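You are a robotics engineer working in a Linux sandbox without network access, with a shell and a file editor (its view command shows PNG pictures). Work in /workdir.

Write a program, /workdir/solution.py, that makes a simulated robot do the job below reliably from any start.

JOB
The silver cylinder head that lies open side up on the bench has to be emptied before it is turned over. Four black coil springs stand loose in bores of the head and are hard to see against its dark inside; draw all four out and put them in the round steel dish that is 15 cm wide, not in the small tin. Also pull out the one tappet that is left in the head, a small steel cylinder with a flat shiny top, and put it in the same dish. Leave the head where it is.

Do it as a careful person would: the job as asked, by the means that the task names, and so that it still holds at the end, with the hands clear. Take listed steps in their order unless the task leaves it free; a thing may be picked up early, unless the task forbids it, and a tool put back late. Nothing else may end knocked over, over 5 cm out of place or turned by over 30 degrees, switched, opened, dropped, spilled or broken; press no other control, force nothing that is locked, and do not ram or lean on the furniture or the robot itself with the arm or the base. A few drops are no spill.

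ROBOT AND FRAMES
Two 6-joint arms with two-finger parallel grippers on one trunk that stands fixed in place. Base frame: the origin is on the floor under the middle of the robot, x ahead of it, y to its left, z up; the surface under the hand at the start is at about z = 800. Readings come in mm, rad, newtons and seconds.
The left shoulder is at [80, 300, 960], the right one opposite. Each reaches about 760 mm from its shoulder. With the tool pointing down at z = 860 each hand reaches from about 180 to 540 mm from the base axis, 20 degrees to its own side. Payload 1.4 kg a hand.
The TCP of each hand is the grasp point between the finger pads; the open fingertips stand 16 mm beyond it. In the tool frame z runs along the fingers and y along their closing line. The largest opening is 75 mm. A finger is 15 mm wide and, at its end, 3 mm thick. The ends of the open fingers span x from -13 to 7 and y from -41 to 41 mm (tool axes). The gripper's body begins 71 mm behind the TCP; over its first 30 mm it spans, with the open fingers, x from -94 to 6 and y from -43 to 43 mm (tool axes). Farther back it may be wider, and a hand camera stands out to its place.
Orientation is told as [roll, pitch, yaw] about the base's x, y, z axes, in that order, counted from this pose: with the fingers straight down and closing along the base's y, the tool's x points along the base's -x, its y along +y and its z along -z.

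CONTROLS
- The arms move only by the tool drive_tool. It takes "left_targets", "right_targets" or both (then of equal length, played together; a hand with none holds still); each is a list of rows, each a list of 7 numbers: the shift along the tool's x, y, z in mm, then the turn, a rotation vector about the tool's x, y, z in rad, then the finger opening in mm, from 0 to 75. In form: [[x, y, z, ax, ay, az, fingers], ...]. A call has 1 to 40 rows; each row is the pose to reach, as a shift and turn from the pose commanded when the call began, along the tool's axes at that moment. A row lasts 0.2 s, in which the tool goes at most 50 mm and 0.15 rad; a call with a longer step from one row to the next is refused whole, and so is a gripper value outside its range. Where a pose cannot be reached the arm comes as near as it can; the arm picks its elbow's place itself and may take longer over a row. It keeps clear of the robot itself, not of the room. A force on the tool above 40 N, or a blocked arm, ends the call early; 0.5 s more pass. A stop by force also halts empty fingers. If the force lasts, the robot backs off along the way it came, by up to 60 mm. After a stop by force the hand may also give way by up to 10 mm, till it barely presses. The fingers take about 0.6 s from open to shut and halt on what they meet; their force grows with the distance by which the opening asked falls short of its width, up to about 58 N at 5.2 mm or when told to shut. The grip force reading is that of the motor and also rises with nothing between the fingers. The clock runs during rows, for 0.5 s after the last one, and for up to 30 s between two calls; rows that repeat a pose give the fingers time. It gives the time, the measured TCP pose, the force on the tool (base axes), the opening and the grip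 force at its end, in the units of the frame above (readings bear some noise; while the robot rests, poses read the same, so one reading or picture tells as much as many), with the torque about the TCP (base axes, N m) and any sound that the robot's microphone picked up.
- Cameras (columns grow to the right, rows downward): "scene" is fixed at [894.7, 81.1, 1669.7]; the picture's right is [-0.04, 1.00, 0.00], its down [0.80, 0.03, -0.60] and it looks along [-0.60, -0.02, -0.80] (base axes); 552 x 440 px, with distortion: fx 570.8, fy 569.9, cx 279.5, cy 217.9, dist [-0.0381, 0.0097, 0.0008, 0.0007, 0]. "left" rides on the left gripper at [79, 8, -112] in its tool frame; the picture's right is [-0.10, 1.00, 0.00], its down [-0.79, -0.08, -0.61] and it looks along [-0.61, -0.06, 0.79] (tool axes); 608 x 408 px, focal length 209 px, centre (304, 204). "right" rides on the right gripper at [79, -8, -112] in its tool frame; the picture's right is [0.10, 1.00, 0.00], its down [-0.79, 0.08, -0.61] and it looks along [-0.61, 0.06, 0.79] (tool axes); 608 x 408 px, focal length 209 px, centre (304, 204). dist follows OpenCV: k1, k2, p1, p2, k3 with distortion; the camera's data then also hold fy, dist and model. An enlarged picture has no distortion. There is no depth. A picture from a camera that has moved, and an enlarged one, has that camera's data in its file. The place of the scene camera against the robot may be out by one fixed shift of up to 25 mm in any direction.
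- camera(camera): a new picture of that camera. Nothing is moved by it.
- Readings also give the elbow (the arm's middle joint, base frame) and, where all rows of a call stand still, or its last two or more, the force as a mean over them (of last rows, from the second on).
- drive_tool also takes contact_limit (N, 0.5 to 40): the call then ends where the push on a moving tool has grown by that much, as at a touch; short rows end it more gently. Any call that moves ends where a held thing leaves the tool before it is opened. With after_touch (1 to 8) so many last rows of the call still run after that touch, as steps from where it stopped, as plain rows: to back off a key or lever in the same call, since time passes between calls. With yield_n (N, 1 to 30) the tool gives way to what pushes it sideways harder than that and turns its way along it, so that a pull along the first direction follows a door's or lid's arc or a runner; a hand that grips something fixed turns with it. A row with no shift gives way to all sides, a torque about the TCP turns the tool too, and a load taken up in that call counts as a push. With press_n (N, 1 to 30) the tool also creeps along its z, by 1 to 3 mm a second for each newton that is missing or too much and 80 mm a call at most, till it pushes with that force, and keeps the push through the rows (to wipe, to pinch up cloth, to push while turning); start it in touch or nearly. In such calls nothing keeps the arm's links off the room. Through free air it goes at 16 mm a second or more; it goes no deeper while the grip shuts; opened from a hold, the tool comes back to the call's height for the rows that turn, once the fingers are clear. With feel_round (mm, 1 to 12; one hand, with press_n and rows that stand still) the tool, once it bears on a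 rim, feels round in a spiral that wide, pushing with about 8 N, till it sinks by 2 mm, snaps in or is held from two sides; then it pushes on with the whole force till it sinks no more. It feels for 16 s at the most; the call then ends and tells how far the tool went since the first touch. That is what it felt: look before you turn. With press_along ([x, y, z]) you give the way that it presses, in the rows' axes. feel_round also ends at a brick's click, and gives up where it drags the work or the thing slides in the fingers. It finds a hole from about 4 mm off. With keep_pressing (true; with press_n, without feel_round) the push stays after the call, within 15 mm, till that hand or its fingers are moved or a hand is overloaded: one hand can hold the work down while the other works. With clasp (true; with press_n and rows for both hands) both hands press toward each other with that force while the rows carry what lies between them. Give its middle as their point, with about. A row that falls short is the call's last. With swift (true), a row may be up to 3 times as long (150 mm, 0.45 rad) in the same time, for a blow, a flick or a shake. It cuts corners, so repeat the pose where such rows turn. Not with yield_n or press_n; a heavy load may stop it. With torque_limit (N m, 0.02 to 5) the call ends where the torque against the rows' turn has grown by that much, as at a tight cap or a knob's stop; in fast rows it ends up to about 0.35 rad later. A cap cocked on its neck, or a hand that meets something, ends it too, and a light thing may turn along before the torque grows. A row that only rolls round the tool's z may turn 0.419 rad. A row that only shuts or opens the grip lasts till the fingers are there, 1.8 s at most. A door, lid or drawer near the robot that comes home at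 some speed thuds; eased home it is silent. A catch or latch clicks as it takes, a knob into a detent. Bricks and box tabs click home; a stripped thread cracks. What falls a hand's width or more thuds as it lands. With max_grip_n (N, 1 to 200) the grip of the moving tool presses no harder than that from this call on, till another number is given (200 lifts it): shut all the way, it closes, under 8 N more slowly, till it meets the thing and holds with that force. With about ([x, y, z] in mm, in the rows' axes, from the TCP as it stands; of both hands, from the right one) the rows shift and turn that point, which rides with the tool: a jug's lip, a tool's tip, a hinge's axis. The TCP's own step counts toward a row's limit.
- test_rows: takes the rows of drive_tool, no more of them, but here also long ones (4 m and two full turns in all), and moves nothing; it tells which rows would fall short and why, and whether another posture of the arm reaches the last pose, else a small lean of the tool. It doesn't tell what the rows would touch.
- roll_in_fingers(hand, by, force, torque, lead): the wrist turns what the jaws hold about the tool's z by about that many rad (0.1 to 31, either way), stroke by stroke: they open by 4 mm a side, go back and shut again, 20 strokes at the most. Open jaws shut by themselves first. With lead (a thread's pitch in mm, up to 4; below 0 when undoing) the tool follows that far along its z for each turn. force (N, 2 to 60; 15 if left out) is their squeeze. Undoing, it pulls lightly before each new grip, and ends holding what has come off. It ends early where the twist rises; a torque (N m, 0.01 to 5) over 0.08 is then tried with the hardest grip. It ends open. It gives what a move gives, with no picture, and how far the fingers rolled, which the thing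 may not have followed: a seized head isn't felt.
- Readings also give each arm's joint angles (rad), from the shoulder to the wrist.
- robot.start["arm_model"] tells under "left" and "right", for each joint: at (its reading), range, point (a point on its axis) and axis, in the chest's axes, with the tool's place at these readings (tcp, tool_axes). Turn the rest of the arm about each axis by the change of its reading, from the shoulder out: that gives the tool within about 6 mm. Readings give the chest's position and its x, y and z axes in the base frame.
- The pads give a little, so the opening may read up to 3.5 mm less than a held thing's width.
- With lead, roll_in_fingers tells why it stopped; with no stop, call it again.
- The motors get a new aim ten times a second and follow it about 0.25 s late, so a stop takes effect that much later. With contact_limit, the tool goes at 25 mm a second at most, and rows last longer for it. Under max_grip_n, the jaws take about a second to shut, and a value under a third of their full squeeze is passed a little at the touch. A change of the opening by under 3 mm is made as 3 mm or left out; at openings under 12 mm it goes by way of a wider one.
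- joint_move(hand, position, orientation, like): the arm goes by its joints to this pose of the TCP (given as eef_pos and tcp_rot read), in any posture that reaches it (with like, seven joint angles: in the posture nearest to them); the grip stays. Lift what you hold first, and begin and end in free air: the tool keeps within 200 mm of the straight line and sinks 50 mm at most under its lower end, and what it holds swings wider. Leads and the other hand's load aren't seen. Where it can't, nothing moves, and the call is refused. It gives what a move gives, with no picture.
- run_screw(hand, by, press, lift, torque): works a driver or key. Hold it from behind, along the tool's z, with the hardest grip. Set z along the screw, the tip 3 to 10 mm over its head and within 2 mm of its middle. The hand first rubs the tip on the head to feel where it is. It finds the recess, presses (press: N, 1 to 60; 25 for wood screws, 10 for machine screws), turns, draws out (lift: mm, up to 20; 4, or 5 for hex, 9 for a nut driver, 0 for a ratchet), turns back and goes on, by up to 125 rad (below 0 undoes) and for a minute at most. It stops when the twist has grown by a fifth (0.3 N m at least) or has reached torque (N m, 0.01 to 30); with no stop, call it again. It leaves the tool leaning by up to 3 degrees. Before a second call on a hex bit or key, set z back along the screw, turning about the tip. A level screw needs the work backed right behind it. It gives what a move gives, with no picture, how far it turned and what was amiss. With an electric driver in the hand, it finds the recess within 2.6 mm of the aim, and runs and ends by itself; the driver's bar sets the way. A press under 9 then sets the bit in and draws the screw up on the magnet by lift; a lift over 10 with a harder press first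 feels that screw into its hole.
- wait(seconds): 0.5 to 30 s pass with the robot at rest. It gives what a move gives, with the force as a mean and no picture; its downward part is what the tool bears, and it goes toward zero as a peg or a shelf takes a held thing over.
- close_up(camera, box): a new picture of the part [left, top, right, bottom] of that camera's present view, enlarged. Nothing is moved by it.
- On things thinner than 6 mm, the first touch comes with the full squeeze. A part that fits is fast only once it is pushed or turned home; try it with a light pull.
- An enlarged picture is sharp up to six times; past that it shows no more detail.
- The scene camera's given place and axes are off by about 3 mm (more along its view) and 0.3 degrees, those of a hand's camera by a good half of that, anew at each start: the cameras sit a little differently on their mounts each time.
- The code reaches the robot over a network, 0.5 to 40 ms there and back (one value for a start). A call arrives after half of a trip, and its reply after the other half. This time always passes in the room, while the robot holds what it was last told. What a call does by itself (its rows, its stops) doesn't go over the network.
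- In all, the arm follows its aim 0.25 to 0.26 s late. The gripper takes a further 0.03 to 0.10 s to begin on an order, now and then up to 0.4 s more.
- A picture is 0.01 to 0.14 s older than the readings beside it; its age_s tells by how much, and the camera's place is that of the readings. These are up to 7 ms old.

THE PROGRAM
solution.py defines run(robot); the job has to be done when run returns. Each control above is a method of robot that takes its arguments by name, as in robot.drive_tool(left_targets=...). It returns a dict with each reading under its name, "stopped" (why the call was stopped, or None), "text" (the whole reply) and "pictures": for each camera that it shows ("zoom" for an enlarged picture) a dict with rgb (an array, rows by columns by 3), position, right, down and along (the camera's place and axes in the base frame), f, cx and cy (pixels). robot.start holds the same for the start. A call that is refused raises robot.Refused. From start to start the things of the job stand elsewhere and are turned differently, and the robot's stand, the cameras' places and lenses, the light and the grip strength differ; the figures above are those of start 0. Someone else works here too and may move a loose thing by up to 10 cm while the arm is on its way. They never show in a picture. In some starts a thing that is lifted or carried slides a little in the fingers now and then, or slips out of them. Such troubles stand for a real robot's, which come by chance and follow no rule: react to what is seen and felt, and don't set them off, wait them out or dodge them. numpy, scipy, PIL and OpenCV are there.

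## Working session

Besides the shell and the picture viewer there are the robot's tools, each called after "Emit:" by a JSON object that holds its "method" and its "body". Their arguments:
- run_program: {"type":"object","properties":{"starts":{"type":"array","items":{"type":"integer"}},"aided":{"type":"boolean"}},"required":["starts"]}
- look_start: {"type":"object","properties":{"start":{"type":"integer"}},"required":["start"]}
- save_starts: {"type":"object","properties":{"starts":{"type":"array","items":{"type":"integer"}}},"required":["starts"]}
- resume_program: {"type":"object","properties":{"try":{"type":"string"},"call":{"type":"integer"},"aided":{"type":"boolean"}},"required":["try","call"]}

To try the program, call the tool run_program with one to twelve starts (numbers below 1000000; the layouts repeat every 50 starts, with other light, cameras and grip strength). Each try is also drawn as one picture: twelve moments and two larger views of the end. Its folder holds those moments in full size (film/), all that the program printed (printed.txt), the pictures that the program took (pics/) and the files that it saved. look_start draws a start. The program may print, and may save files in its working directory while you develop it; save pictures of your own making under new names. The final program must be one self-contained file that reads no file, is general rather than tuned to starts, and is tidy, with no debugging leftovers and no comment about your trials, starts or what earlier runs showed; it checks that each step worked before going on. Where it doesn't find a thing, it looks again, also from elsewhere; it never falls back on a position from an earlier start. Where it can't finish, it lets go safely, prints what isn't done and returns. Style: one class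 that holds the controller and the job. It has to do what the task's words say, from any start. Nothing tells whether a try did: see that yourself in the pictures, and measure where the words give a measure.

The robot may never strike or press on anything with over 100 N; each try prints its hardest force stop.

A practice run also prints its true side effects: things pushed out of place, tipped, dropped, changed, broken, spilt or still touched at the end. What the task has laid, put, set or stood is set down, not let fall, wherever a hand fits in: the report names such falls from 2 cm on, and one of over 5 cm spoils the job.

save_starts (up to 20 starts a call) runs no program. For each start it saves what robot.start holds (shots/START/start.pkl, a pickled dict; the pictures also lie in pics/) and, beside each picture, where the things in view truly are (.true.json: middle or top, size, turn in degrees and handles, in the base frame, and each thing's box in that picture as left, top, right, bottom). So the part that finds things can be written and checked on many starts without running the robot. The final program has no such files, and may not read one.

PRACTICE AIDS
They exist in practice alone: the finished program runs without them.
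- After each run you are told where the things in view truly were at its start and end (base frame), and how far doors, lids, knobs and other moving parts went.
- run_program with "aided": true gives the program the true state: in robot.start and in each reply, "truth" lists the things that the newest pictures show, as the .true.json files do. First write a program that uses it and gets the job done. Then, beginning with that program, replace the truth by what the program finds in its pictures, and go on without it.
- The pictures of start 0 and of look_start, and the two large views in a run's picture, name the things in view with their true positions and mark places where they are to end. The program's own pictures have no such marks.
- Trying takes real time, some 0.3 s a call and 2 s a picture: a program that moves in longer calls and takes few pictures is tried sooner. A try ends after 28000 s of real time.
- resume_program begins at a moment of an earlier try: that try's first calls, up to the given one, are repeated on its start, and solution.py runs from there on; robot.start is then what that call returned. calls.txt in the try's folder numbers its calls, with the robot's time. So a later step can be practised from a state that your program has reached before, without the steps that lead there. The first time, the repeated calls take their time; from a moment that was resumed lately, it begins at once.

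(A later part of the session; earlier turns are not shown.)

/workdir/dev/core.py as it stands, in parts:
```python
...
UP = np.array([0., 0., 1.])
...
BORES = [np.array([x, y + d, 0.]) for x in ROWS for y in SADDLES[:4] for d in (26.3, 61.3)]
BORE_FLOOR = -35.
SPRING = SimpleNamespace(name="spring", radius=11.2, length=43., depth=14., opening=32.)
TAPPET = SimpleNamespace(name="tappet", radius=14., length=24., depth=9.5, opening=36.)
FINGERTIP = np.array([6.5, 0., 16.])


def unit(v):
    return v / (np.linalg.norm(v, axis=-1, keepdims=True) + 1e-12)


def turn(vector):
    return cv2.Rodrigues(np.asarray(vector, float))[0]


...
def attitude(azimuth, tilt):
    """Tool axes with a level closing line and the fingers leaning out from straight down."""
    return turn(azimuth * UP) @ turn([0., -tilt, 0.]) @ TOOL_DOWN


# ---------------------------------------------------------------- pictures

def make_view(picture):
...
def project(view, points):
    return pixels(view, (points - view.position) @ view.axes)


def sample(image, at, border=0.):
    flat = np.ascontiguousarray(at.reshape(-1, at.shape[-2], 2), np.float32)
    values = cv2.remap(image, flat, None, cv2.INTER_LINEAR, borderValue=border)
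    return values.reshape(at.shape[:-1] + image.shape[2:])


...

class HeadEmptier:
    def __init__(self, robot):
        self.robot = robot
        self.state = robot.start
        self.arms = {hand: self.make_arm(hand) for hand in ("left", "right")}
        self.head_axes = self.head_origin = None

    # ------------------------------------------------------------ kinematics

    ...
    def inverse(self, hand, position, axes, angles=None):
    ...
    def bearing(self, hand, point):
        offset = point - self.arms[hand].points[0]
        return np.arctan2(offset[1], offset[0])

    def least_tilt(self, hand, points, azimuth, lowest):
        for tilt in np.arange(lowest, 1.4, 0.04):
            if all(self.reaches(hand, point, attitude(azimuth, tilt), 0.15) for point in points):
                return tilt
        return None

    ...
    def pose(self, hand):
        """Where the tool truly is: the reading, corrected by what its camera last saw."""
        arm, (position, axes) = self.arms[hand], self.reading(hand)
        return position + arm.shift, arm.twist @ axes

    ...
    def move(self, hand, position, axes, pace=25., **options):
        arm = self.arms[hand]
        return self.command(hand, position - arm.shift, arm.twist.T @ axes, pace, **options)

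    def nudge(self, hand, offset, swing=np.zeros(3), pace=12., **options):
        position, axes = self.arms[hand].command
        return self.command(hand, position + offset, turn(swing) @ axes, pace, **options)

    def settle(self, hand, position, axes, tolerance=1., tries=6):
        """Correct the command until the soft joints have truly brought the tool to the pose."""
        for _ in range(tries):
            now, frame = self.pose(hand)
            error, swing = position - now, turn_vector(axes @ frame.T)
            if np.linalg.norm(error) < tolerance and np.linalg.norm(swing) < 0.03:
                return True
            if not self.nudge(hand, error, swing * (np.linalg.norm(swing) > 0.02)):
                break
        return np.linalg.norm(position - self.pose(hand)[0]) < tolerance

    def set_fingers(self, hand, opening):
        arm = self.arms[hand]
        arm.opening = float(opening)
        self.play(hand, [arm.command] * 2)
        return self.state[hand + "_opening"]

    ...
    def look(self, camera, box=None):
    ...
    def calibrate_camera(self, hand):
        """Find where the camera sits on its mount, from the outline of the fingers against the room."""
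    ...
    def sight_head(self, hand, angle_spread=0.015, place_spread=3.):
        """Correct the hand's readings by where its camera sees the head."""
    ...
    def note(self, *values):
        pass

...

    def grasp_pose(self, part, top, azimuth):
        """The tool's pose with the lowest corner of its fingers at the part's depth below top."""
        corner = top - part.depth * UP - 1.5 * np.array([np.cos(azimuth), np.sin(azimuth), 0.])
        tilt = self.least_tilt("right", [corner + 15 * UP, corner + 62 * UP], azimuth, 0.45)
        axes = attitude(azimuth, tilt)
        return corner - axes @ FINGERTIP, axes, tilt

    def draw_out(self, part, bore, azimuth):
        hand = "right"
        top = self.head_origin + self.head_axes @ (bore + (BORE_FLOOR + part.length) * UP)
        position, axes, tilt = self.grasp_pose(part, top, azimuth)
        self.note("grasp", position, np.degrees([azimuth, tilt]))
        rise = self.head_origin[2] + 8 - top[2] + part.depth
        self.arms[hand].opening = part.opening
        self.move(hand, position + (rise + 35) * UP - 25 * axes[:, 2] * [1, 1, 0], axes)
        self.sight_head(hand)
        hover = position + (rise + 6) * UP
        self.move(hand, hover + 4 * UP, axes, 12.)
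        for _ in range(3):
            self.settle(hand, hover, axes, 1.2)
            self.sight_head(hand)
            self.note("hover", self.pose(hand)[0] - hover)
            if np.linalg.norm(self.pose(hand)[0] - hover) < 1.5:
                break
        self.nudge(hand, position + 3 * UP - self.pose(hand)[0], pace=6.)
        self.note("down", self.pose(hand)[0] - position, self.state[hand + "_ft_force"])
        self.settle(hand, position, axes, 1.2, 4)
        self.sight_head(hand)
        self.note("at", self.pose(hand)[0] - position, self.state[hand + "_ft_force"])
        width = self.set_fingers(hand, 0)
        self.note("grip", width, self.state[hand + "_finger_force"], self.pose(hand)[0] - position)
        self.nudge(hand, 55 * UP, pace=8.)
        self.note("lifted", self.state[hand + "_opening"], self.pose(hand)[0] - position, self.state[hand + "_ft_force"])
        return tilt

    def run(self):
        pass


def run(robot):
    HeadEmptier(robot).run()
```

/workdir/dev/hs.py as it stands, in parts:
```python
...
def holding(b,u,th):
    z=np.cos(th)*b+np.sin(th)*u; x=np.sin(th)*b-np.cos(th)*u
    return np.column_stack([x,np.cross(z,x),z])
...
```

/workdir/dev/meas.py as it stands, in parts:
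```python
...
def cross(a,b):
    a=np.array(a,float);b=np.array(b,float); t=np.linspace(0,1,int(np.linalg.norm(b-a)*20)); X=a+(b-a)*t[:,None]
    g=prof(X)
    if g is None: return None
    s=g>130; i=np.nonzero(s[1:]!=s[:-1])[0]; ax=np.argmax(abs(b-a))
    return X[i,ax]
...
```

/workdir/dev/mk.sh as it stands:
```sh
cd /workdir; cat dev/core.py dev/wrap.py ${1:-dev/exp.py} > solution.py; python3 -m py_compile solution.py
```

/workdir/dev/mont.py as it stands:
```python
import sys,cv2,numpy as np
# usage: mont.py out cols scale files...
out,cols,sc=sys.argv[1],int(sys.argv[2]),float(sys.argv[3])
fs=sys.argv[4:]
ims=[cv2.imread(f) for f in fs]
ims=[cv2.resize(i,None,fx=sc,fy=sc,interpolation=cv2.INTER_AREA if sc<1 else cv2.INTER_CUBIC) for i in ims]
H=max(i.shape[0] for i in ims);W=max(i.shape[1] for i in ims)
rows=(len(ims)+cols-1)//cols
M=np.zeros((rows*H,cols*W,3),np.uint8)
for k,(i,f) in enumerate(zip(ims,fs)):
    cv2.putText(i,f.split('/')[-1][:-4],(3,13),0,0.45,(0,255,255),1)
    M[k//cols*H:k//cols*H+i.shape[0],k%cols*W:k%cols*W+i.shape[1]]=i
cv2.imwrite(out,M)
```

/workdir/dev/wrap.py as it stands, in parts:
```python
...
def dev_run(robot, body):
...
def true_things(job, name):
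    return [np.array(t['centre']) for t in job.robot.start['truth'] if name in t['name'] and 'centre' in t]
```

```bash
cd /workdir/dev; python3 - <<'E'
s=open('core.py').read()
s=s.replace('''SPRING = SimpleNamespace(name="spring", radius=11.2, length=43., depth=14., opening=32.)
TAPPET = SimpleNamespace(name="tappet", radius=14., length=24., depth=9.5, opening=36.)
FINGERTIP = np.array([6.5, 0., 16.])
''','''# draw and take: how far the right and the left fingers reach over their ends of the part.
SPRING = SimpleNamespace(name="spring", radius=11.2, length=43., draw=14., take=21., opening=31.)
TAPPET = SimpleNamespace(name="tappet", radius=14., length=24., draw=9.5, take=15., opening=36.)
FINGERTIP = np.array([6.5, 0., 16.])

DISH_RADIUS, DISH_RIM_Z, DISH_FLOOR_Z = 74., 842., 802.

# Parts pass from hand to hand end to end, with the fingers crossed and the left camera facing the ceiling.
MEETING = np.array([490., 0., 1170.])
PASS_WAY = np.array([np.cos(1.7), np.sin(1.7), 0.])
LEFT_LEAN = np.cos(0.9) * np.cross(PASS_WAY, UP) + np.sin(0.9) * UP
RIGHT_LEAN = np.cross(PASS_WAY, LEFT_LEAN)
TAKE_TILT = 0.7
''')
s=s.replace('''# ---------------------------------------------------------------- pictures
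''','''def holding(way, lean, tilt):
    """Tool axes that point a part along way, if it was gripped with that tilt."""
    return np.column_stack([-lean, np.cross(lean, way), way]) @ turn([0., -tilt, 0.])


# ---------------------------------------------------------------- pictures
''')
s=s.replace('''class HeadEmptier:''','''def find_part_end(view, empty, part, end, axis):
    """The free end and the axis of a part that has come into the empty view near end."""
    change = cv2.absdiff(*(cv2.GaussianBlur(v.rgb, (0, 0), 1.) for v in (view, empty))).max(2)
    foot = end + axis * ((view.position - end) @ axis)
    distance, ahead = np.linalg.norm(foot - view.position), unit(foot - view.position)
    side = np.cross(axis, ahead)
    grid = np.stack(np.meshgrid(np.arange(-40, 40, 0.2), np.arange(-35, 50, 0.2) + (end - foot) @ axis), -1)
    mask = sample(change, project(view, foot + grid @ [side, axis])) > 24
    mask = cv2.morphologyEx(mask.astype(np.uint8), cv2.MORPH_OPEN, np.ones((6, 6)))
    count, labels, stats, _ = cv2.connectedComponentsWithStats(cv2.dilate(mask, np.ones((15, 15))))
    if count < 2:
        return None
    points = grid[(labels == 1 + np.argmax(stats[1:, cv2.CC_STAT_AREA])) & (mask > 0)]
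    points = points[points[:, 1] < points[:, 1].min() + part.length - part.draw + 3]
    hull = cv2.convexHull(points.astype(np.float32))[:, 0]
    angles = np.arange(-0.6, 0.61, 0.01)
    across = np.column_stack([np.cos(angles), -np.sin(angles)])
    spans = hull @ across.T
    best = np.argmin(np.ptp(spans, axis=0))
    across, width = across[best], np.ptp(spans[:, best])
    along = np.array([-across[1], across[0]])
    middle, tip = spans[:, best].min() + width / 2, (hull @ along).min()
    scale = np.hypot(2 * part.radius / width, part.radius / distance)
    tip *= scale + np.sign(tip) * part.radius / distance
    if not 0.8 < scale < 1.25:
        return None
    return (view.position + ahead * distance * scale + (across * middle * scale + along * tip) @ [side, axis],
            along @ [side, axis])


class HeadEmptier:''')
a=s.index('    def settle(self'); b=s.index('    def set_fingers')
s=s[:a]+'''    def close_in(self, hand, miss, way, gap):
        """Step to gap short of the goal, but never back along way: the joints jump where they reverse."""
        return self.nudge(hand, miss - way * min(gap, miss @ way), pace=7.)

    def fingertip(self, hand):
        position, axes = self.pose(hand)
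        return position + axes @ FINGERTIP

'''+s[b:]
a=s.index('    def grasp_pose'); b=s.index('    def run(self)')
s=s[:a]+'''    def draw_out(self, part, bore, azimuth):
        hand = "right"
        top = self.head_origin + self.head_axes @ (bore + (BORE_FLOOR + part.length) * UP)
        outward = np.array([np.cos(azimuth), np.sin(azimuth), 0.])
        goal = top - part.draw * UP - 1.5 * outward
        tilt = self.least_tilt(hand, [goal + 15 * UP, goal + 62 * UP], azimuth, 0.45)
        axes = attitude(azimuth, tilt)
        position = goal - axes @ FINGERTIP
        clear = max(top[2] + 5, self.head_origin[2] + 5) - goal[2]
        self.note("grasp", position, np.degrees([azimuth, tilt]))
        self.arms[hand].opening = part.opening
        self.move(hand, position + (clear + 55) * UP - 20 * outward, axes)
        self.sight_head(hand)
        self.move(hand, position + (clear + 24) * UP, axes, 12.)
        for gap in (6, 3, 1, 0):
            self.close_in(hand, goal - self.fingertip(hand), -UP, clear + gap)
            self.sight_head(hand)
            miss = goal - self.fingertip(hand)
            self.note("hover", -miss, clear)
            if np.linalg.norm(miss[:2]) < 1.2:
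                break
        for gap in (8, 2.5, 0):
            self.close_in(hand, goal - self.fingertip(hand), -UP, gap)
            self.note("down", self.fingertip(hand) - goal, self.state[hand + "_ft_force"])
        position, axes = self.pose(hand)
        width = self.set_fingers(hand, 0)
        self.note("grip", width, self.state[hand + "_finger_force"], self.fingertip(hand) - goal)
        self.nudge(hand, 55 * UP, pace=8.)
        self.note("lifted", self.state[hand + "_opening"], self.fingertip(hand) - goal, self.state[hand + "_ft_force"])
        return SimpleNamespace(end=(top - part.length * UP - position) @ axes, way=-UP @ axes, tilt=tilt)

    def hand_over(self, part, held):
        giving, taking = holding(PASS_WAY, RIGHT_LEAN, held.tilt), holding(-PASS_WAY, LEFT_LEAN, TAKE_TILT)
        way = unit(PASS_WAY - 0.6 * UP)
        self.move("right", MEETING - 130 * way - giving @ held.end, giving)
        self.arms["left"].opening = 70.
        self.move("left", MEETING - part.take * PASS_WAY + LEFT_LEAN - taking @ FINGERTIP, taking)
        box = (184, 50, 424, 211)
        empty = self.look("left", box)
        axes = self.pose("left")[1] @ taking.T
        goal = self.fingertip("left") + axes @ (part.take * PASS_WAY - LEFT_LEAN)
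        self.move("right", goal - 55 * way - axes @ giving @ held.end, axes @ giving)
        for gap in (28, 12, 3, 0, 0, 0):
            position, frame = self.pose("right")
            found = find_part_end(self.look("left", box), empty, part, position + frame @ held.end, -frame @ held.way)
            self.note("offer", found and (found[0] - position) @ frame - held.end, found and found[1] @ frame,
                      found and (found[0] - goal) @ axes @ np.column_stack([PASS_WAY, LEFT_LEAN, RIGHT_LEAN]))
            if found is None:
                return False
            held.end = (found[0] - position) @ frame
            if np.linalg.norm(goal - found[0]) < 2.5:
                break
            self.close_in("right", goal - found[0], way, gap)
        self.note("take", self.set_fingers("left", 0), self.state["right_opening"], self.state["right_ft_force"])
        self.look("right"), self.look("left", box)
        self.set_fingers("right", 2 * part.radius + 22)
        self.nudge("right", -70 * PASS_WAY)
        self.look("left", box)
        self.note("taken", self.state["left_opening"])
        return True

    def set_down(self, part, spot):
        hand = "left"
        azimuth = self.bearing(hand, spot)
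        goal = spot + (part.length - part.take) * UP
        tilt = self.least_tilt(hand, [goal + 15 * UP, goal + 70 * UP], azimuth, TAKE_TILT)
        axes = attitude(azimuth, tilt)
        position = goal - axes @ FINGERTIP
        outward = np.array([np.cos(azimuth), np.sin(azimuth), 0.])
        self.move(hand, position + 170 * UP - 60 * outward, axes)
        self.look(hand)
        self.move(hand, position + 75 * UP, axes)
        self.look(hand)
        for gap in (30, 8, 0):
            self.close_in(hand, goal - self.fingertip(hand), -UP, gap)
            self.note("lower", self.fingertip(hand) - goal, self.state[hand + "_ft_force"], self.state[hand + "_opening"])
        self.look(hand)
        self.set_fingers(hand, 2 * part.radius + 12)
        self.nudge(hand, 60 * UP, pace=10.)
        self.move(hand, position + 170 * UP - 60 * outward, axes)
        self.look(hand)

'''+s[b:]
open('core.py','w').write(s)
E
cat > exp.py <<'E'
def body(j):
    j.head_origin=true_things(j,'tappet')[0]+[0.7,-148.7,23]; j.head_axes=np.eye(3)
    dish=true_things(j,'dish')[0]; dish[2]=DISH_FLOOR_Z
    for h in('right','left'):
        j.nudge(h,np.array([-20,0,90.]),pace=33.); j.calibrate_camera(h)
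    az=j.bearing('left',dish); out=np.array([np.cos(az),np.sin(az),0]); sd=np.cross(UP,out)
    spots=[dish+out*a+sd*b for a,b in((0,42),(0,-42),(0,0),(-28,22),(-28,-22))]
    for (part,k),spot in zip([(SPRING,6),(SPRING,5),(SPRING,4),(SPRING,3),(TAPPET,7)],spots):
        p=j.head_origin+[-60,20,130]; az=j.bearing('right',p)
        j.move('right',p,attitude(az,j.least_tilt('right',[p],az,0.3)))
        j.sight_head('right',0.05,10.)
        az=j.bearing('right',j.head_origin+BORES[k]); az=min(az,0.3) if part is SPRING else max(az,0.95)
        held=j.draw_out(part,BORES[k],az)
        if j.state['right_opening']<15: continue
        if not j.hand_over(part,held): return
        j.set_down(part,spot); j.note('spot',spot)
def run(robot): dev_run(robot,body)
E
python3 - <<'E'
import pickle,numpy as np
from core import *
class R: pass
r=R(); r.start=pickle.load(open('../shots/0/start.pkl','rb'))
j=HeadEmptier(r); np.set_printoptions(precision=2,suppress=True)
print(LEFT_LEAN,RIGHT_LEAN)
way = unit(PASS_WAY - 0.6 * UP)
for t in(0.45,0.65,0.9):
    G=holding(PASS_WAY,RIGHT_LEAN,t); print(G@[np.sin(t),0,np.cos(t)],np.linalg.det(G),G[:,2])
    for d in(0,55,130): print(t,d,j.inverse('right',MEETING-d*way-PASS_WAY*45,G))
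L=holding(-PASS_WAY,LEFT_LEAN,TAKE_TILT); print(j.inverse('left',MEETING,L),L@[-.58,0,.82])
E
sh mk.sh
```

```text
[0.62 0.08 0.78] [ 0.78  0.1  -0.62]
[-0.13  0.99  0.  ] 0.9999999999999996 [ 0.22  0.94 -0.27]
0.45 0 [0.19 0.42 1.26 0.48 0.5  1.65]
0.45 55 [0.09 0.49 1.02 0.79 0.42 1.51]
0.45 130 None
[-0.13  0.99  0.  ] 0.9999999999999996 [ 0.37  0.85 -0.38]
0.65 0 [0.22 0.33 1.31 0.53 0.72 1.66]
0.65 55 [0.11 0.38 1.11 0.77 0.63 1.55]
0.65 130 [-0.05  0.64  0.48  1.31  0.52  1.35]
[-0.13  0.99 -0.  ] 0.9999999999999996 [ 0.53  0.7  -0.49]
0.9 0 [0.28 0.24 1.33 0.6  1.02 1.68]
0.9 55 [0.16 0.27 1.16 0.79 0.92 1.6 ]
0.9 130 [-0.01  0.44  0.73  1.15  0.8   1.45]
[ 0.39  0.39  1.98 -1.41  1.09  1.11] [ 0.63 -0.17  0.76]
```

```bash
cd /workdir/dev; sed -i 's/way = unit(PASS_WAY - 0.6 \* UP)/way = unit(PASS_WAY + 0.6 * UP)/; s/np.cos(0.9) \* np.cross(PASS_WAY, UP) + np.sin(0.9) \* UP/np.cos(0.85) * np.cross(PASS_WAY, UP) + np.sin(0.85) * UP/; s/MEETING = np.array(\[490., 0., 1170.\])/MEETING = np.array([490., 15., 1180.])/' core.py
python3 - <<'E'
import pickle,numpy as np
from core import *
class R: pass
r=R(); r.start=pickle.load(open('../shots/0/start.pkl','rb'))
j=HeadEmptier(r); np.set_printoptions(precision=2,suppress=True)
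way = unit(PASS_WAY + 0.6 * UP)
for t in(0.45,0.65,0.9):
    G=holding(PASS_WAY,RIGHT_LEAN,t)
    for d in(0,55,130): print(t,d,j.inverse('right',MEETING-d*way-PASS_WAY*45,G))
L=holding(-PASS_WAY,LEFT_LEAN,TAKE_TILT); print(j.inverse('left',MEETING,L),L@[-.58,0,.82])
E
sh mk.sh
```

```text
0.45 0 [0.23 0.45 1.17 0.55 0.53 1.7 ]
0.45 55 [0.12 0.46 1.25 0.59 0.44 1.56]
0.45 130 [-0.02  0.54  1.23  0.8   0.35  1.27]
0.65 0 [0.26 0.37 1.2  0.63 0.75 1.69]
0.65 55 [0.14 0.35 1.32 0.61 0.66 1.59]
0.65 130 [-0.01  0.4   1.38  0.66  0.55  1.4 ]
0.9 0 [0.32 0.3  1.19 0.72 1.05 1.71]
0.9 55 [0.2  0.25 1.36 0.65 0.95 1.63]
0.9 130 [0.03 0.26 1.49 0.6  0.83 1.49]
[ 0.36  0.33  2.   -1.34  1.08  1.16] [ 0.67 -0.17  0.73]
```

Emit:
{"method": "run_program", "body": {"starts": [0,9], "aided": true}}

```text
start 0: the program ran to its end; ended at 41 s after 27 calls; force stops 0; side effects: spring is still touched; picture: runs/010_start0/film.png
truly, at the start (base frame, mm): valve spring middle [533.0, -146.0, 916.0], turned -90.0 degrees; spring dish top [497.0, 301.0, 814.0], turned 178.0 degrees; valve spring middle [533.0, -92.0, 916.0], turned -90.0 degrees; valve spring middle [533.0, -58.0, 916.0], turned -90.0 degrees; valve spring middle [533.0, -6.0, 916.0], turned -90.0 degrees; number one tappet middle [532.0, 29.0, 907.0], turned -90.0 degrees; spring dish middle [497.0, 301.0, 821.0], turned 178.0 degrees; twin-cam cylinder head middle [538.0, -120.0, 880.0], turned -90.0 degrees
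truly, at the end (base frame, mm): valve spring middle [533.0, -146.0, 916.0], turned -90.0 degrees; spring dish top [497.0, 301.0, 814.0], turned 178.0 degrees; valve spring middle [533.0, -92.0, 916.0], turned -90.0 degrees; valve spring middle [533.0, -58.0, 916.0], turned -90.0 degrees; valve spring middle [504.0, -31.0, 1172.0], turned -174.0 degrees; number one tappet middle [532.0, 29.0, 907.0], turned -90.0 degrees; twin-cam cylinder head middle [538.0, -120.0, 880.0], turned -90.0 degrees

start 9: the program ran to its end; ended at 349 s after 246 calls; force stops 0; side effects: none; picture: runs/010_start9/film.png
truly, at the start (base frame, mm): valve spring middle [533.0, -296.0, 916.0], turned -90.0 degrees; spring dish top [652.0, 179.0, 814.0], turned -64.0 degrees; valve spring middle [533.0, -242.0, 916.0], turned -90.0 degrees; valve spring middle [533.0, -208.0, 916.0], turned -90.0 degrees; valve spring middle [533.0, -156.0, 916.0], turned -90.0 degrees; number one tappet middle [532.0, -121.0, 907.0], turned -90.0 degrees; twin-cam cylinder head middle [538.0, -270.0, 880.0], turned -90.0 degrees; spring dish middle [652.0, 179.0, 821.0], turned -64.0 degrees; cotton rag middle [801.0, 457.0, 817.0], its own corners [[872.0, 560.0, 801.0], [893.0, 417.0, 801.0], [813.0, 492.0, 847.0], [665.0, 562.0, 801.0]], 23% lying open
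truly, at the end (base frame, mm): valve spring middle [653.0, 204.0, 835.0], turned 176.0 degrees; spring dish top [652.0, 179.0, 814.0], turned -64.0 degrees; valve spring middle [676.0, 177.0, 835.0], turned 172.0 degrees; valve spring middle [661.0, 136.0, 835.0], turned 179.0 degrees; valve spring middle [682.0, 218.0, 835.0], turned -167.0 degrees; number one tappet middle [629.0, 163.0, 826.0], turned -138.0 degrees; spring dish middle [652.0, 179.0, 821.0], turned -64.0 degrees; twin-cam cylinder head middle [538.0, -270.0, 880.0], turned -90.0 degrees; oil tin middle [895.0, 205.0, 820.0], turned -90.0 degrees; cotton rag middle [801.0, 457.0, 817.0], its own corners [[872.0, 560.0, 801.0], [893.0, 417.0, 801.0], [813.0, 492.0, 847.0], [665.0, 562.0, 801.0]], 23% lying open; lid middle [965.0, 295.0, 1015.0], turned -80.0 degrees; motor oil bottle middle [965.0, 295.0, 911.0], turned -80.0 degrees
truly, parts that move: degreaser bottle trigger turns from 0 (shut) to 20 (open) degrees: -0 at the start, -0 to -0 on the way, -0 at the end; flywheel turns from 0 (shut) to 360 (open) degrees: -0 at the start, -0 to -0 on the way, -0 at the end
```

```bash
cd /workdir; for s in 0 9; do echo == $s; cat runs/010_start$s/notes.txt | cut -c1-170; done; ls runs/010_start0/pics runs/010_start9/pics | grep png | tr '\n' ' '
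```

```text
== 0
3 t=5.1 mount right [0.4 1.7 3. ] 0.68
6 t=10.4 mount left [ 0.8 -2.1  0. ] 0.77
8 t=14.2 head right 266.72 0.55 [-1.   4.2  2.8] [-0.4 -3.   1.4]
8 t=14.2 grasp [527.6  -7.4 940.8] [17.2 35. ]
10 t=16.7 head right 211.49 0.54 [-2.4  4.1  2.5] [-0.3 -2.6  1.6]
13 t=20.2 head right 129.46 0.39 [-3.3  5.9  2.5] [-0.3 -2.4  1.8]
13 t=20.2 hover [ 1.2  3.9 24.1] 19.00
15 t=21.4 head right 117.96 0.40 [-3.4  6.1  1.8] [-0.4 -2.5  1.9]
15 t=21.4 hover [-0.5 -0.5 10.4] 19.00
16 t=22.7 down [-0.3 -0.4 10.1] [2.5 1.5 0.1]
17 t=23.6 down [ 0.59 -0.08  1.84] [6.2 2.9 1.7]
18 t=24.3 down [ 0.4  -0.17  0.54] [11.5  7.4  3.3]
19 t=25.4 grip 22.80 58.30 [ 0.31 -0.1   0.24]
20 t=27.8 lifted 22.80 [ 0.5 -0.9 63.5] [-2.  -0.7 -0.1]
25 t=38.8 offer [13.5 -5.9 -9. ] [-0.49  0.01 -0.87] [-48.8 -34.2   9.8]
27 t=40.8 offer None None None
== 9
3 t=5.2 mount right [-0.59  0.28  0.08] 0.60
6 t=10.3 mount left [-1.2  0.1  2.1] 0.64
8 t=14.1 head right 312.73 0.67 [-1.5  2.  -2.6] [ 1.9  1.1 -4.5]
8 t=14.1 grasp [ 530.2 -156.6  941.2] [16.9 25.8]
10 t=16.4 head right 234.28 0.62 [-1.6 -1.7 -3.4] [ 1.8  1.6 -4.5]
13 t=20.1 head right 156.48 0.52 [-0.6 -2.3 -3.7] [ 1.8  1.7 -4.4]
13 t=20.1 hover [ 1.4 -0.4 19.6] 19.00
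15 t=21.2 head right 149.35 0.51 [-0.9 -2.3 -3.8] [ 1.8  1.7 -4.5]
15 t=21.2 hover [-1.1 -0.5 14.8] 19.00
16 t=22.6 down [ 0.7  0.5 10.7] [6.6 0.5 3.1]
17 t=23.6 down [-0.48  0.3  -0.1 ] [6.  2.4 1.5]
18 t=24.3 down [ 0.04  0.41 -0.1 ] [4.6 1.3 1.1]
19 t=25.4 grip 22.90 58.20 [0.51 0.3  0.2 ]
20 t=27.8 lifted 22.90 [-0.3  0.7 59.3] [-9.7 -3.2 -4.5]
26 t=44.0 offer [ 2.1  5.  -3.4] [-0.44  0.   -0.9 ] [-50.1 -20.9  19.8]
28 t=45.8 offer [-1.4  -1.72 -0.6 ] [-0.44  0.   -0.9 ] [-26.4 -15.2  15.5]
30 t=47.4 offer [-0.8  -0.55 -0.2 ] [-0.44  0.01 -0.9 ] [-11.1  -1.3   0.8]
32 t=48.4 offer [-0.72 -0.46 -0.5 ] [-0.44  0.01 -0.9 ] [-3.4 -0.9  0.4]
34 t=49.2 offer [ 0.42  0.47 -0.31] [-0.44  0.01 -0.9 ] [ 0.1  -0.07  0.09]
35 t=50.6 take 23.20 22.90 [ 3.9 -1.4  1. ]
40 t=53.9 taken 23.20
45 t=63.1 lower [ 4.2 -0.8 35. ] [-0.2 -0.9  0.8] 23.20
46 t=64.8 lower [ 6.5 -1.2 15. ] [ 3.4 -0.7  3.7] 23.20
47 t=66.1 lower [12.7 -2.1 14.8] [ 6.8 -1.   4.6] 23.20
52 t=71.3 spot [660.4 220.1 802. ]
55 t=81.4 head right 304.02 0.66 [-1.6  0.5 -3. ] [ 2.1  1.2 -4.7]
55 t=81.4 grasp [ 530.1 -208.9  941.2] [11.  25.8]
57 t=83.4 head right 304.13 0.63 [-1.4 -0.9 -2.6] [ 2.1  1.3 -4.5]
60 t=87.2 head right 217.19 0.54 [-0.7 -1.4 -2.6] [ 2.1  1.4 -4.5]
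60 t=87.2 hover [ 3.6 -0.2 25.8] 19.00
62 t=88.5 head right 190.91 0.51 [-0.6 -1.4 -2.7] [ 2.1  1.4 -4.5]
62 t=88.5 hover [-0.2 -0.9 11.8] 19.00
63 t=89.9 down [-1.2  0.6  7.1] [5.6 0.6 1.6]
64 t=90.6 down [-0.2  0.7  4.9] [2.4 0.1 1.3]
65 t=91.4 down [0.32 1.02 1.27] [5.5 0.5 1.6]
66 t=92.5 grip 22.50 58.30 [0.52 0.43 0.27]
67 t=94.8 lifted 22.50 [-1.   0.1 58.1] [-10.3  -2.7  -5.3]
73 t=111.8 offer [-0.   5.  -4.6] [-0.43  0.   -0.9 ] [-53.2 -23.2  27.4]
75 t=113.9 offer [-2. -2. -1.] [-0.44  0.   -0.9 ] [-24.7 -12.2   9.4]
77 t=115.3 offer [-1.02  0.17 -0.53] [-0.44  0.   -0.9 ] [-11.3  -3.9   1.4]
79 t=116.3 offer [ 0.2 -2.4  0.2] [-0.45  0.01 -0.89] [-3.5 -4.1 -0.7]
81 t=117.3 offer [-0.1   1.72 -0.49] [-0.46  0.01 -0.89] [-0.9  7.6 -8.5]
83 t=118.3 offer [-0.39 -1.29 -0.96] [-0.45  0.   -0.89] [ 3.5  2.  -1.3]
85 t=120.4 take 22.90 22.30 [ 2.1 -0.3  1.6]
90 t=123.8 taken 22.90
95 t=132.9 lower [ 3.3 -1.  34.9] [1.4 0.  1.7] 22.90
96 t=134.7 lower [ 3.2 -1.3  9.8] [-2.4  0.1  2.2] 22.90
97 t=135.6 lower [10.5 -3.2 10.1] [ 6.  -2.2  3.6] 22.90
102 t=140.9 spot [643.6 137.9 802. ]
105 t=150.8 head right 310.77 0.68 [-1.2 -0.  -3.3] [ 2.   1.2 -4.7]
105 t=150.8 grasp [ 530.1 -243.7  941.2] [ 6.8 25.8]
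107 t=152.9 head right 287.61 0.63 [-1.3  1.9 -2.6] [ 2.2  1.2 -4.2]
110 t=156.7 head right 201.08 0.54 [-0.9  1.1 -2.7] [ 2.2  1.2 -4.3]
110 t=156.7 hover [-0.4 -0.6 16.1] 19.00
111 t=158.3 down [ 0.2 -0.2  8. ] [4.  0.6 1. ]
112 t=159.2 down [-0.42  0.1   1.91] [4.  1.2 1.5]
113 t=160.0 down [ 0.73 -0.49  1.81] [2.1 0.6 1.9]
114 t=161.1 grip 21.40 57.50 [0.82 1.03 1.61]
115 t=163.4 lifted 21.40 [ 0.   0.4 58. ] [-5.9 -1.6 -2.9]
121 t=179.9 offer [ 0.9  1.9 -5. ] [-0.43 -0.   -0.9 ] [-52.7 -24.7  22.1]
123 t=181.9 offer [-2.1 -2.7 -0.8] [-0.43 -0.   -0.9 ] [-25.5 -14.3  11.5]
125 t=183.3 offer [-1.06  1.76 -1.29] [-0.44 -0.   -0.9 ] [-12.3  -0.   -0.7]
127 t=184.3 offer [ 0.03 -1.29 -0.12] [-0.45  0.   -0.89] [-3.   1.1 -0.7]
129 t=185.1 offer [-0.17  0.91 -0.45] [-0.44 -0.   -0.9 ] [-1.43  0.4   1.72]
130 t=186.5 take 21.40 21.40 [ 2.8 -1.   2. ]
135 t=189.9 taken 21.40
140 t=199.2 lower [ 3.9 -0.8 36.8] [ 0.1 -0.1  1.5] 21.40
141 t=200.9 lower [ 9.3 -2.7 17.4] [ 8.8 -1.4  4.4] 21.40
142 t=202.2 lower [12.2 -2.1 16.6] [ 4.6 -0.3  6.1] 21.40
147 t=207.6 spot [652. 179. 802.]
150 t=217.6 head right 305.98 0.67 [-1.4  0.4 -3.3] [ 2.   1.2 -4.7]
150 t=217.6 grasp [ 530.1 -296.   941.2] [ 0.5 25.8]
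152 t=219.7 head right 315.92 0.62 [-1.2  2.3 -2.6] [ 2.4  1.  -4.3]
155 t=223.3 head right 222.41 0.51 [-0.6  2.2 -2.2] [ 2.6  1.  -4.2]
155 t=223.3 hover [ 1.9  0.2 23.6] 19.00
157 t=224.6 head right 213.69 0.50 [-0.8  2.3 -2.5] [ 2.5  1.  -4.2]
157 t=224.6 hover [ 0.4 -0.1 19.5] 19.00
158 t=226.4 down [-0.3 -0.2  6.8] [-0.8  0.9  1.3]
159 t=227.2 down [-1.21 -0.77  1.93] [1.8 0.2 1.6]
160 t=227.9 down [ 0.4 -0.6  2.1] [0.7 0.6 1.1]
161 t=229.0 grip 21.20 58.00 [ 1.15 -0.66  1.74]
162 t=231.4 lifted 21.20 [-0.9 -1.7 55.6] [-3.   0.6 -1.6]
168 t=247.9 offer [ 0.   3.6 -7.2] [-0.44  0.   -0.9 ] [-57.9 -22.   22.3]
170 t=250.1 offer [-2.2 -2.  -1.5] [-0.46  0.   -0.89] [-24.  -14.4  12.4]
172 t=251.5 offer [-0.67 -0.48 -0.34] [-0.46  0.01 -0.89] [-11.6  -1.4  -0.9]
174 t=252.5 offer [-0.42  0.28 -0.57] [-0.46  0.01 -0.89] [-3.1 -0.7  0.3]
176 t=253.3 offer [ 0.15 -1.09  0.12] [-0.46  0.01 -0.89] [-0.2 -2.   0.6]
177 t=254.7 take 22.00 21.20 [ 4.3 -1.4  2.3]
182 t=258.0 taken 22.00
187 t=267.1 lower [ 5.7 -1.2 36.5] [0.6 0.3 2.6] 22.00
188 t=268.9 lower [ 6.6 -0.4 15.4] [-2.5  1.   3.3] 22.00
189 t=270.2 lower [14.4 -2.7 15. ] [ 5.6 -1.4  5.8] 22.00
194 t=275.6 spot [629.  206.2 802. ]
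197 t=285.6 head right 301.83 0.66 [-1.4  0.1 -3.3] [ 2.   1.2 -4.7]
197 t=285.6 grasp [ 531.2 -123.   926.7] [54.4 25.8]
199 t=289.1 head right 170.35 0.65 [-3.3 -2.4 -3. ] [ 0.9  2.6 -4.6]
202 t=292.6 head right 95.74 0.56 [-2.7 -3.8 -3.4] [ 0.6  2.9 -4.6]
202 t=292.6 hover [-0.4 -2.5 18.8] 25.50
204 t=293.5 head right 94.88 0.57 [-2.8 -4.  -3. ] [ 0.6  2.9 -4.5]
204 t=293.5 hover [-1.7  0.2 18.1] 25.50
206 t=294.6 head right 100.60 0.57 [-2.7 -4.  -2.8] [ 0.6  2.9 -4.6]
206 t=294.6 hover [ 0.3  0.5 20.8] 25.50
207 t=296.0 down [0.8 0.9 7.2] [10.   2.9  1.8]
208 t=296.7 down [1.  0.8 3.3] [8.  1.8 2.9]
209 t=297.5 down [ 1.7 -0.1  2.4] [6.3 1.2 2.2]
210 t=298.6 grip 26.60 57.70 [0.22 1.1  1.91]
211 TEXT heard: pop
211 t=300.9 lifted 26.60 [-0.7 -0.3 62.1] [-7.6 -2.3 -3.3]
217 t=319.6 offer [-1.4 12.5 -4.8] [-0.46 -0.01 -0.89] [-54.6 -11.   24.9]
219 t=321.6 offer [-0.88 -1.77  0.38] [-0.47 -0.   -0.88] [-24.1 -12.3  10.8]
221 t=323.0 offer [-0.11 -1.32  0.35] [-0.46  0.   -0.89] [-9.  -8.7  5.1]
223 t=324.0 offer [ 0.66 -1.03  0.42] [-0.48  0.01 -0.88] [-2.1  2.4 -6.5]
225 t=325.0 offer [ 0.62 -0.76  0.35] [-0.49  0.01 -0.87] [ 1.3  2.1 -6.6]
227 t=326.0 offer [-0.11 -0.85 -0.17] [-0.48  0.   -0.88] [ 3.   0.  -1.7]
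229 t=328.1 take 26.50 26.60 [-5.7 -1.1 -2.4]
234 t=331.5 taken 26.50
239 t=340.6 lower [ 5.2 -1.3 37.4] [-0.4  0.   1.1] 26.50
240 t=342.4 lower [ 3.1 -1.9 13.7] [1.5 0.4 3.4] 26.50
241 t=343.5 lower [ 9.9 -2.9 13.7] [ 4.7 -1.1  6.2] 26.50
246 t=348.9 spot [620.2 163.1 802. ]
000_left.png 000_right.png 000_scene.png 004_zoom.png 008_zoom.png 010_right.png 013_right.png 016_right.png 018_right.png 029_zoom.png 032_zoom.png 034_zoom.png 000_left.png 000_right.png 000_scene.png 004_zoom.png 008_zoom.png 010_right.png 013_right.png 016_right.png 018_right.png 031_zoom.png 033_zoom.png 035_zoom.png 037_zoom.png 040_zoom.png 042_zoom.png 044_right.png 045_zoom.png 049_zoom.png 051_left.png 054_left.png 059_left.png 064_left.png 068_right.png 070_right.png 074_right.png 076_right.png 088_zoom.png 090_zoom.png 092_zoom.png 094_zoom.png 097_zoom.png 099_zoom.png 101_zoom.png 104_right.png 105_zoom.png 109_zoom.png 111_left.png 114_left.png 118_left.png 123_left.png 127_right.png 129_right.png 132_right.png 143_zoom.png 145_zoom.png 148_zoom.png 150_zoom.png 152_zoom.png 154_zoom.png 156_right.png 157_zoom.png 160_zoom.png 163_left.png 165_left.png 169_left.png 174_left.png 178_right.png 180_right.png 183_right.png 185_right.png 196_zoom.png 198_zoom.png 200_zoom.png 202_zoom.png 204_zoom.png 206_zoom.png 208_right.png 209_zoom.png 212_zoom.png 215_left.png 217_left.png 221_left.png 225_left.png 229_right.png 231_right.png 234_right.png 236_right.png 238_right.png 249_zoom.png 251_zoom.png 253_zoom.png 255_zoom.png 257_zoom.png 259_zoom.png 261_zoom.png 264_right.png 265_zoom.png 268_zoom.png 271_left.png 273_left.png 277_left.png 281_left.png 
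```

View /workdir/runs/010_start9/film.png

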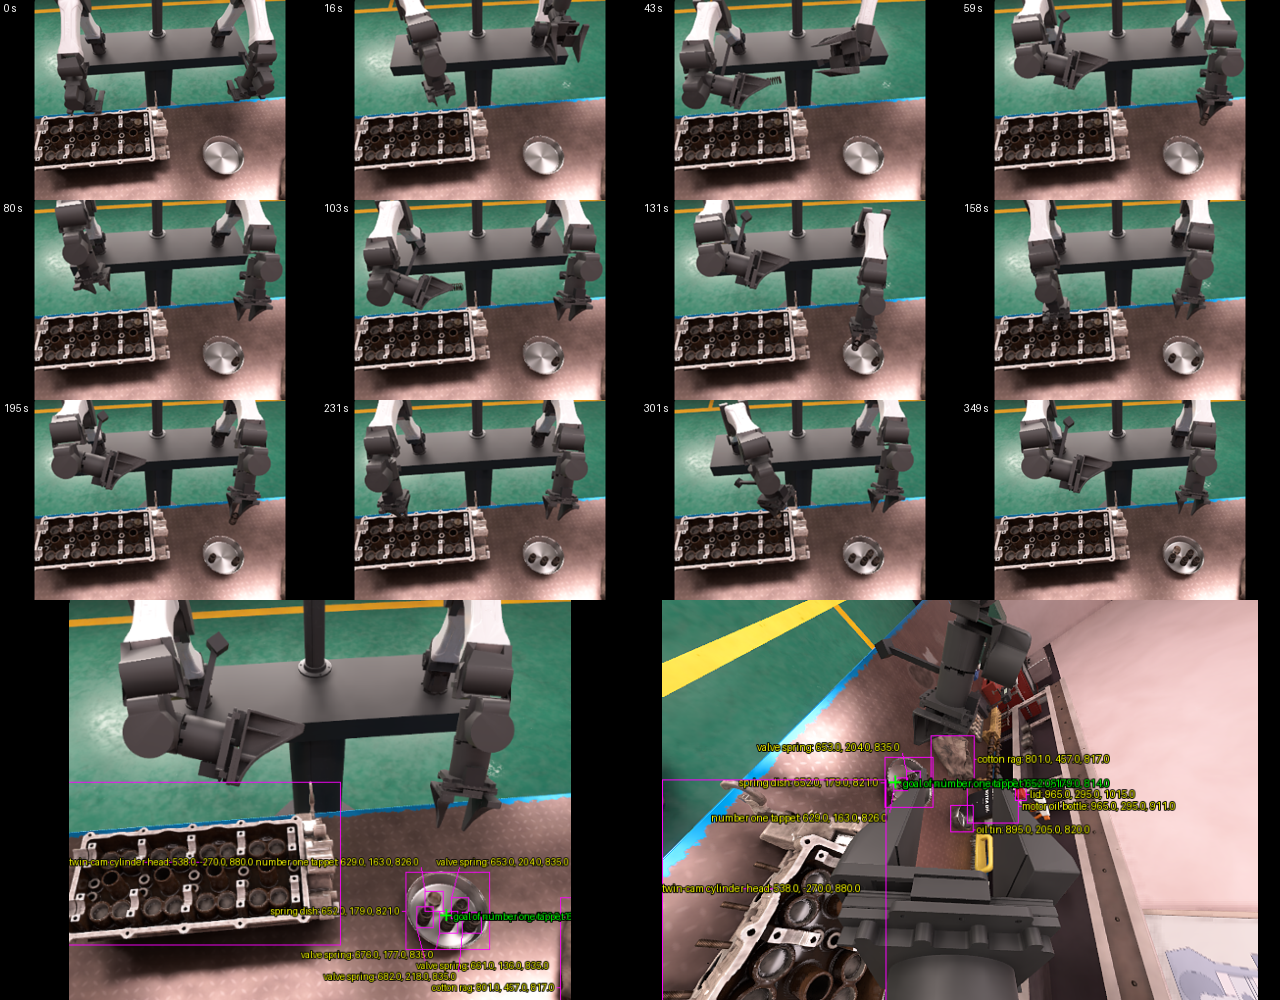

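```bash
cd /workdir; R=runs/010_start; python3 dev/mont.py dev/v.png 3 0.9 ${R}0/pics/{029,032,034}_zoom.png ${R}9/pics/{033_zoom,042_zoom,044_right,251_zoom,261_zoom,264_right}.png
```

```text
(no output)
```

View /workdir/dev/v.png

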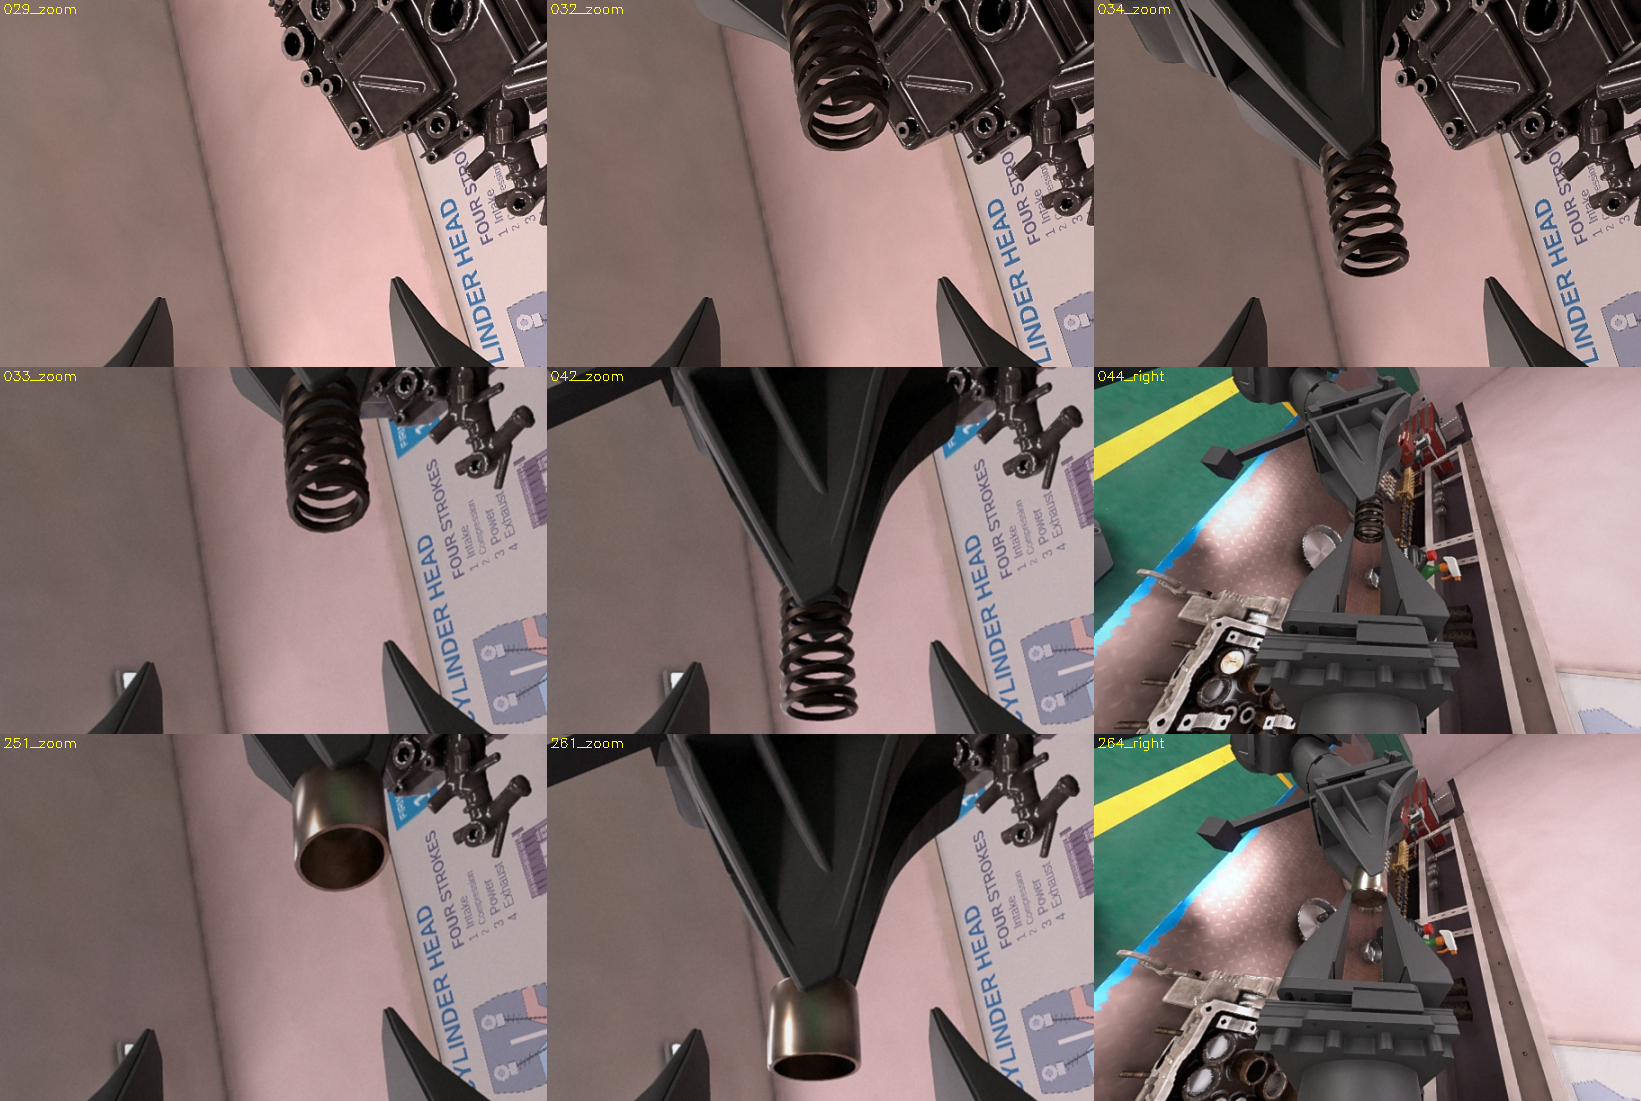

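```bash
cd /workdir/dev; cat > rp.py <<'E'
import pickle,numpy as np,sys,cv2
from types import SimpleNamespace
import core
from core import *
np.set_printoptions(precision=1,suppress=True,linewidth=200)
def load(run): return pickle.load(open(f'/workdir/runs/{run}/log.pkl','rb'))
def jobat(e):
    j=HeadEmptier.__new__(HeadEmptier); J=e['job']
    j.state=J['state']; j.arms={h:SimpleNamespace(**m) for h,m in J['arms'].items()}; j.head_axes,j.head_origin=J['head']
    j.robot=SimpleNamespace(camera=lambda **k:{'pictures':e['pics']},close_up=lambda **k:{'pictures':e['pics']})
    j.note=lambda *v:print(*v)
    return j
def viewat(e):
    j=jobat(e); return j,j.look(e['kw']['camera'],e['kw'].get('box'))
def show(ims,cols,out='/workdir/dev/v.png',sc=1.):
    ims=[cv2.resize(i if i.ndim==3 else np.dstack([i]*3),None,fx=sc,fy=sc,interpolation=cv2.INTER_AREA if sc<1 else cv2.INTER_LINEAR) for i in ims]
    H=max(i.shape[0] for i in ims);W=max(i.shape[1] for i in ims); rows=-(-len(ims)//cols)
    M=np.zeros((rows*H,cols*W,3),np.uint8)
    for k,i in enumerate(ims): M[k//cols*H:k//cols*H+i.shape[0],k%cols*W:k%cols*W+i.shape[1]]=i
    cv2.imwrite(out,M[:,:,::-1])
E
python3 - <<'E'
from rp import *
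L=load('010_start0'); Z=[e for e in L if e['call']=='close_up' and e['n']>10]
V=[viewat(e) for e in Z]
ims=[]
for j,v in V[1:]:
    ch=cv2.absdiff(*(cv2.GaussianBlur(x.rgb,(0,0),1.) for x in (v,V[0][1]))).max(2)
    ims+=[np.clip(ch.astype(int)*4,0,255).astype(np.uint8),(255*(ch>24)).astype(np.uint8)]
    print(v.position,V[0][1].position, Z[0]['pics']['zoom']['position'],Z[-1]['pics']['zoom']['position'])
show(ims,2)
E
```

```text
[ 400.4   36.4 1072.3] [ 400.4   36.4 1072.3] [ 402.3   37.2 1071.4] [ 402.3   37.1 1071.5]
[ 400.4   36.3 1072.4] [ 400.4   36.4 1072.3] [ 402.3   37.2 1071.4] [ 402.3   37.1 1071.5]
```

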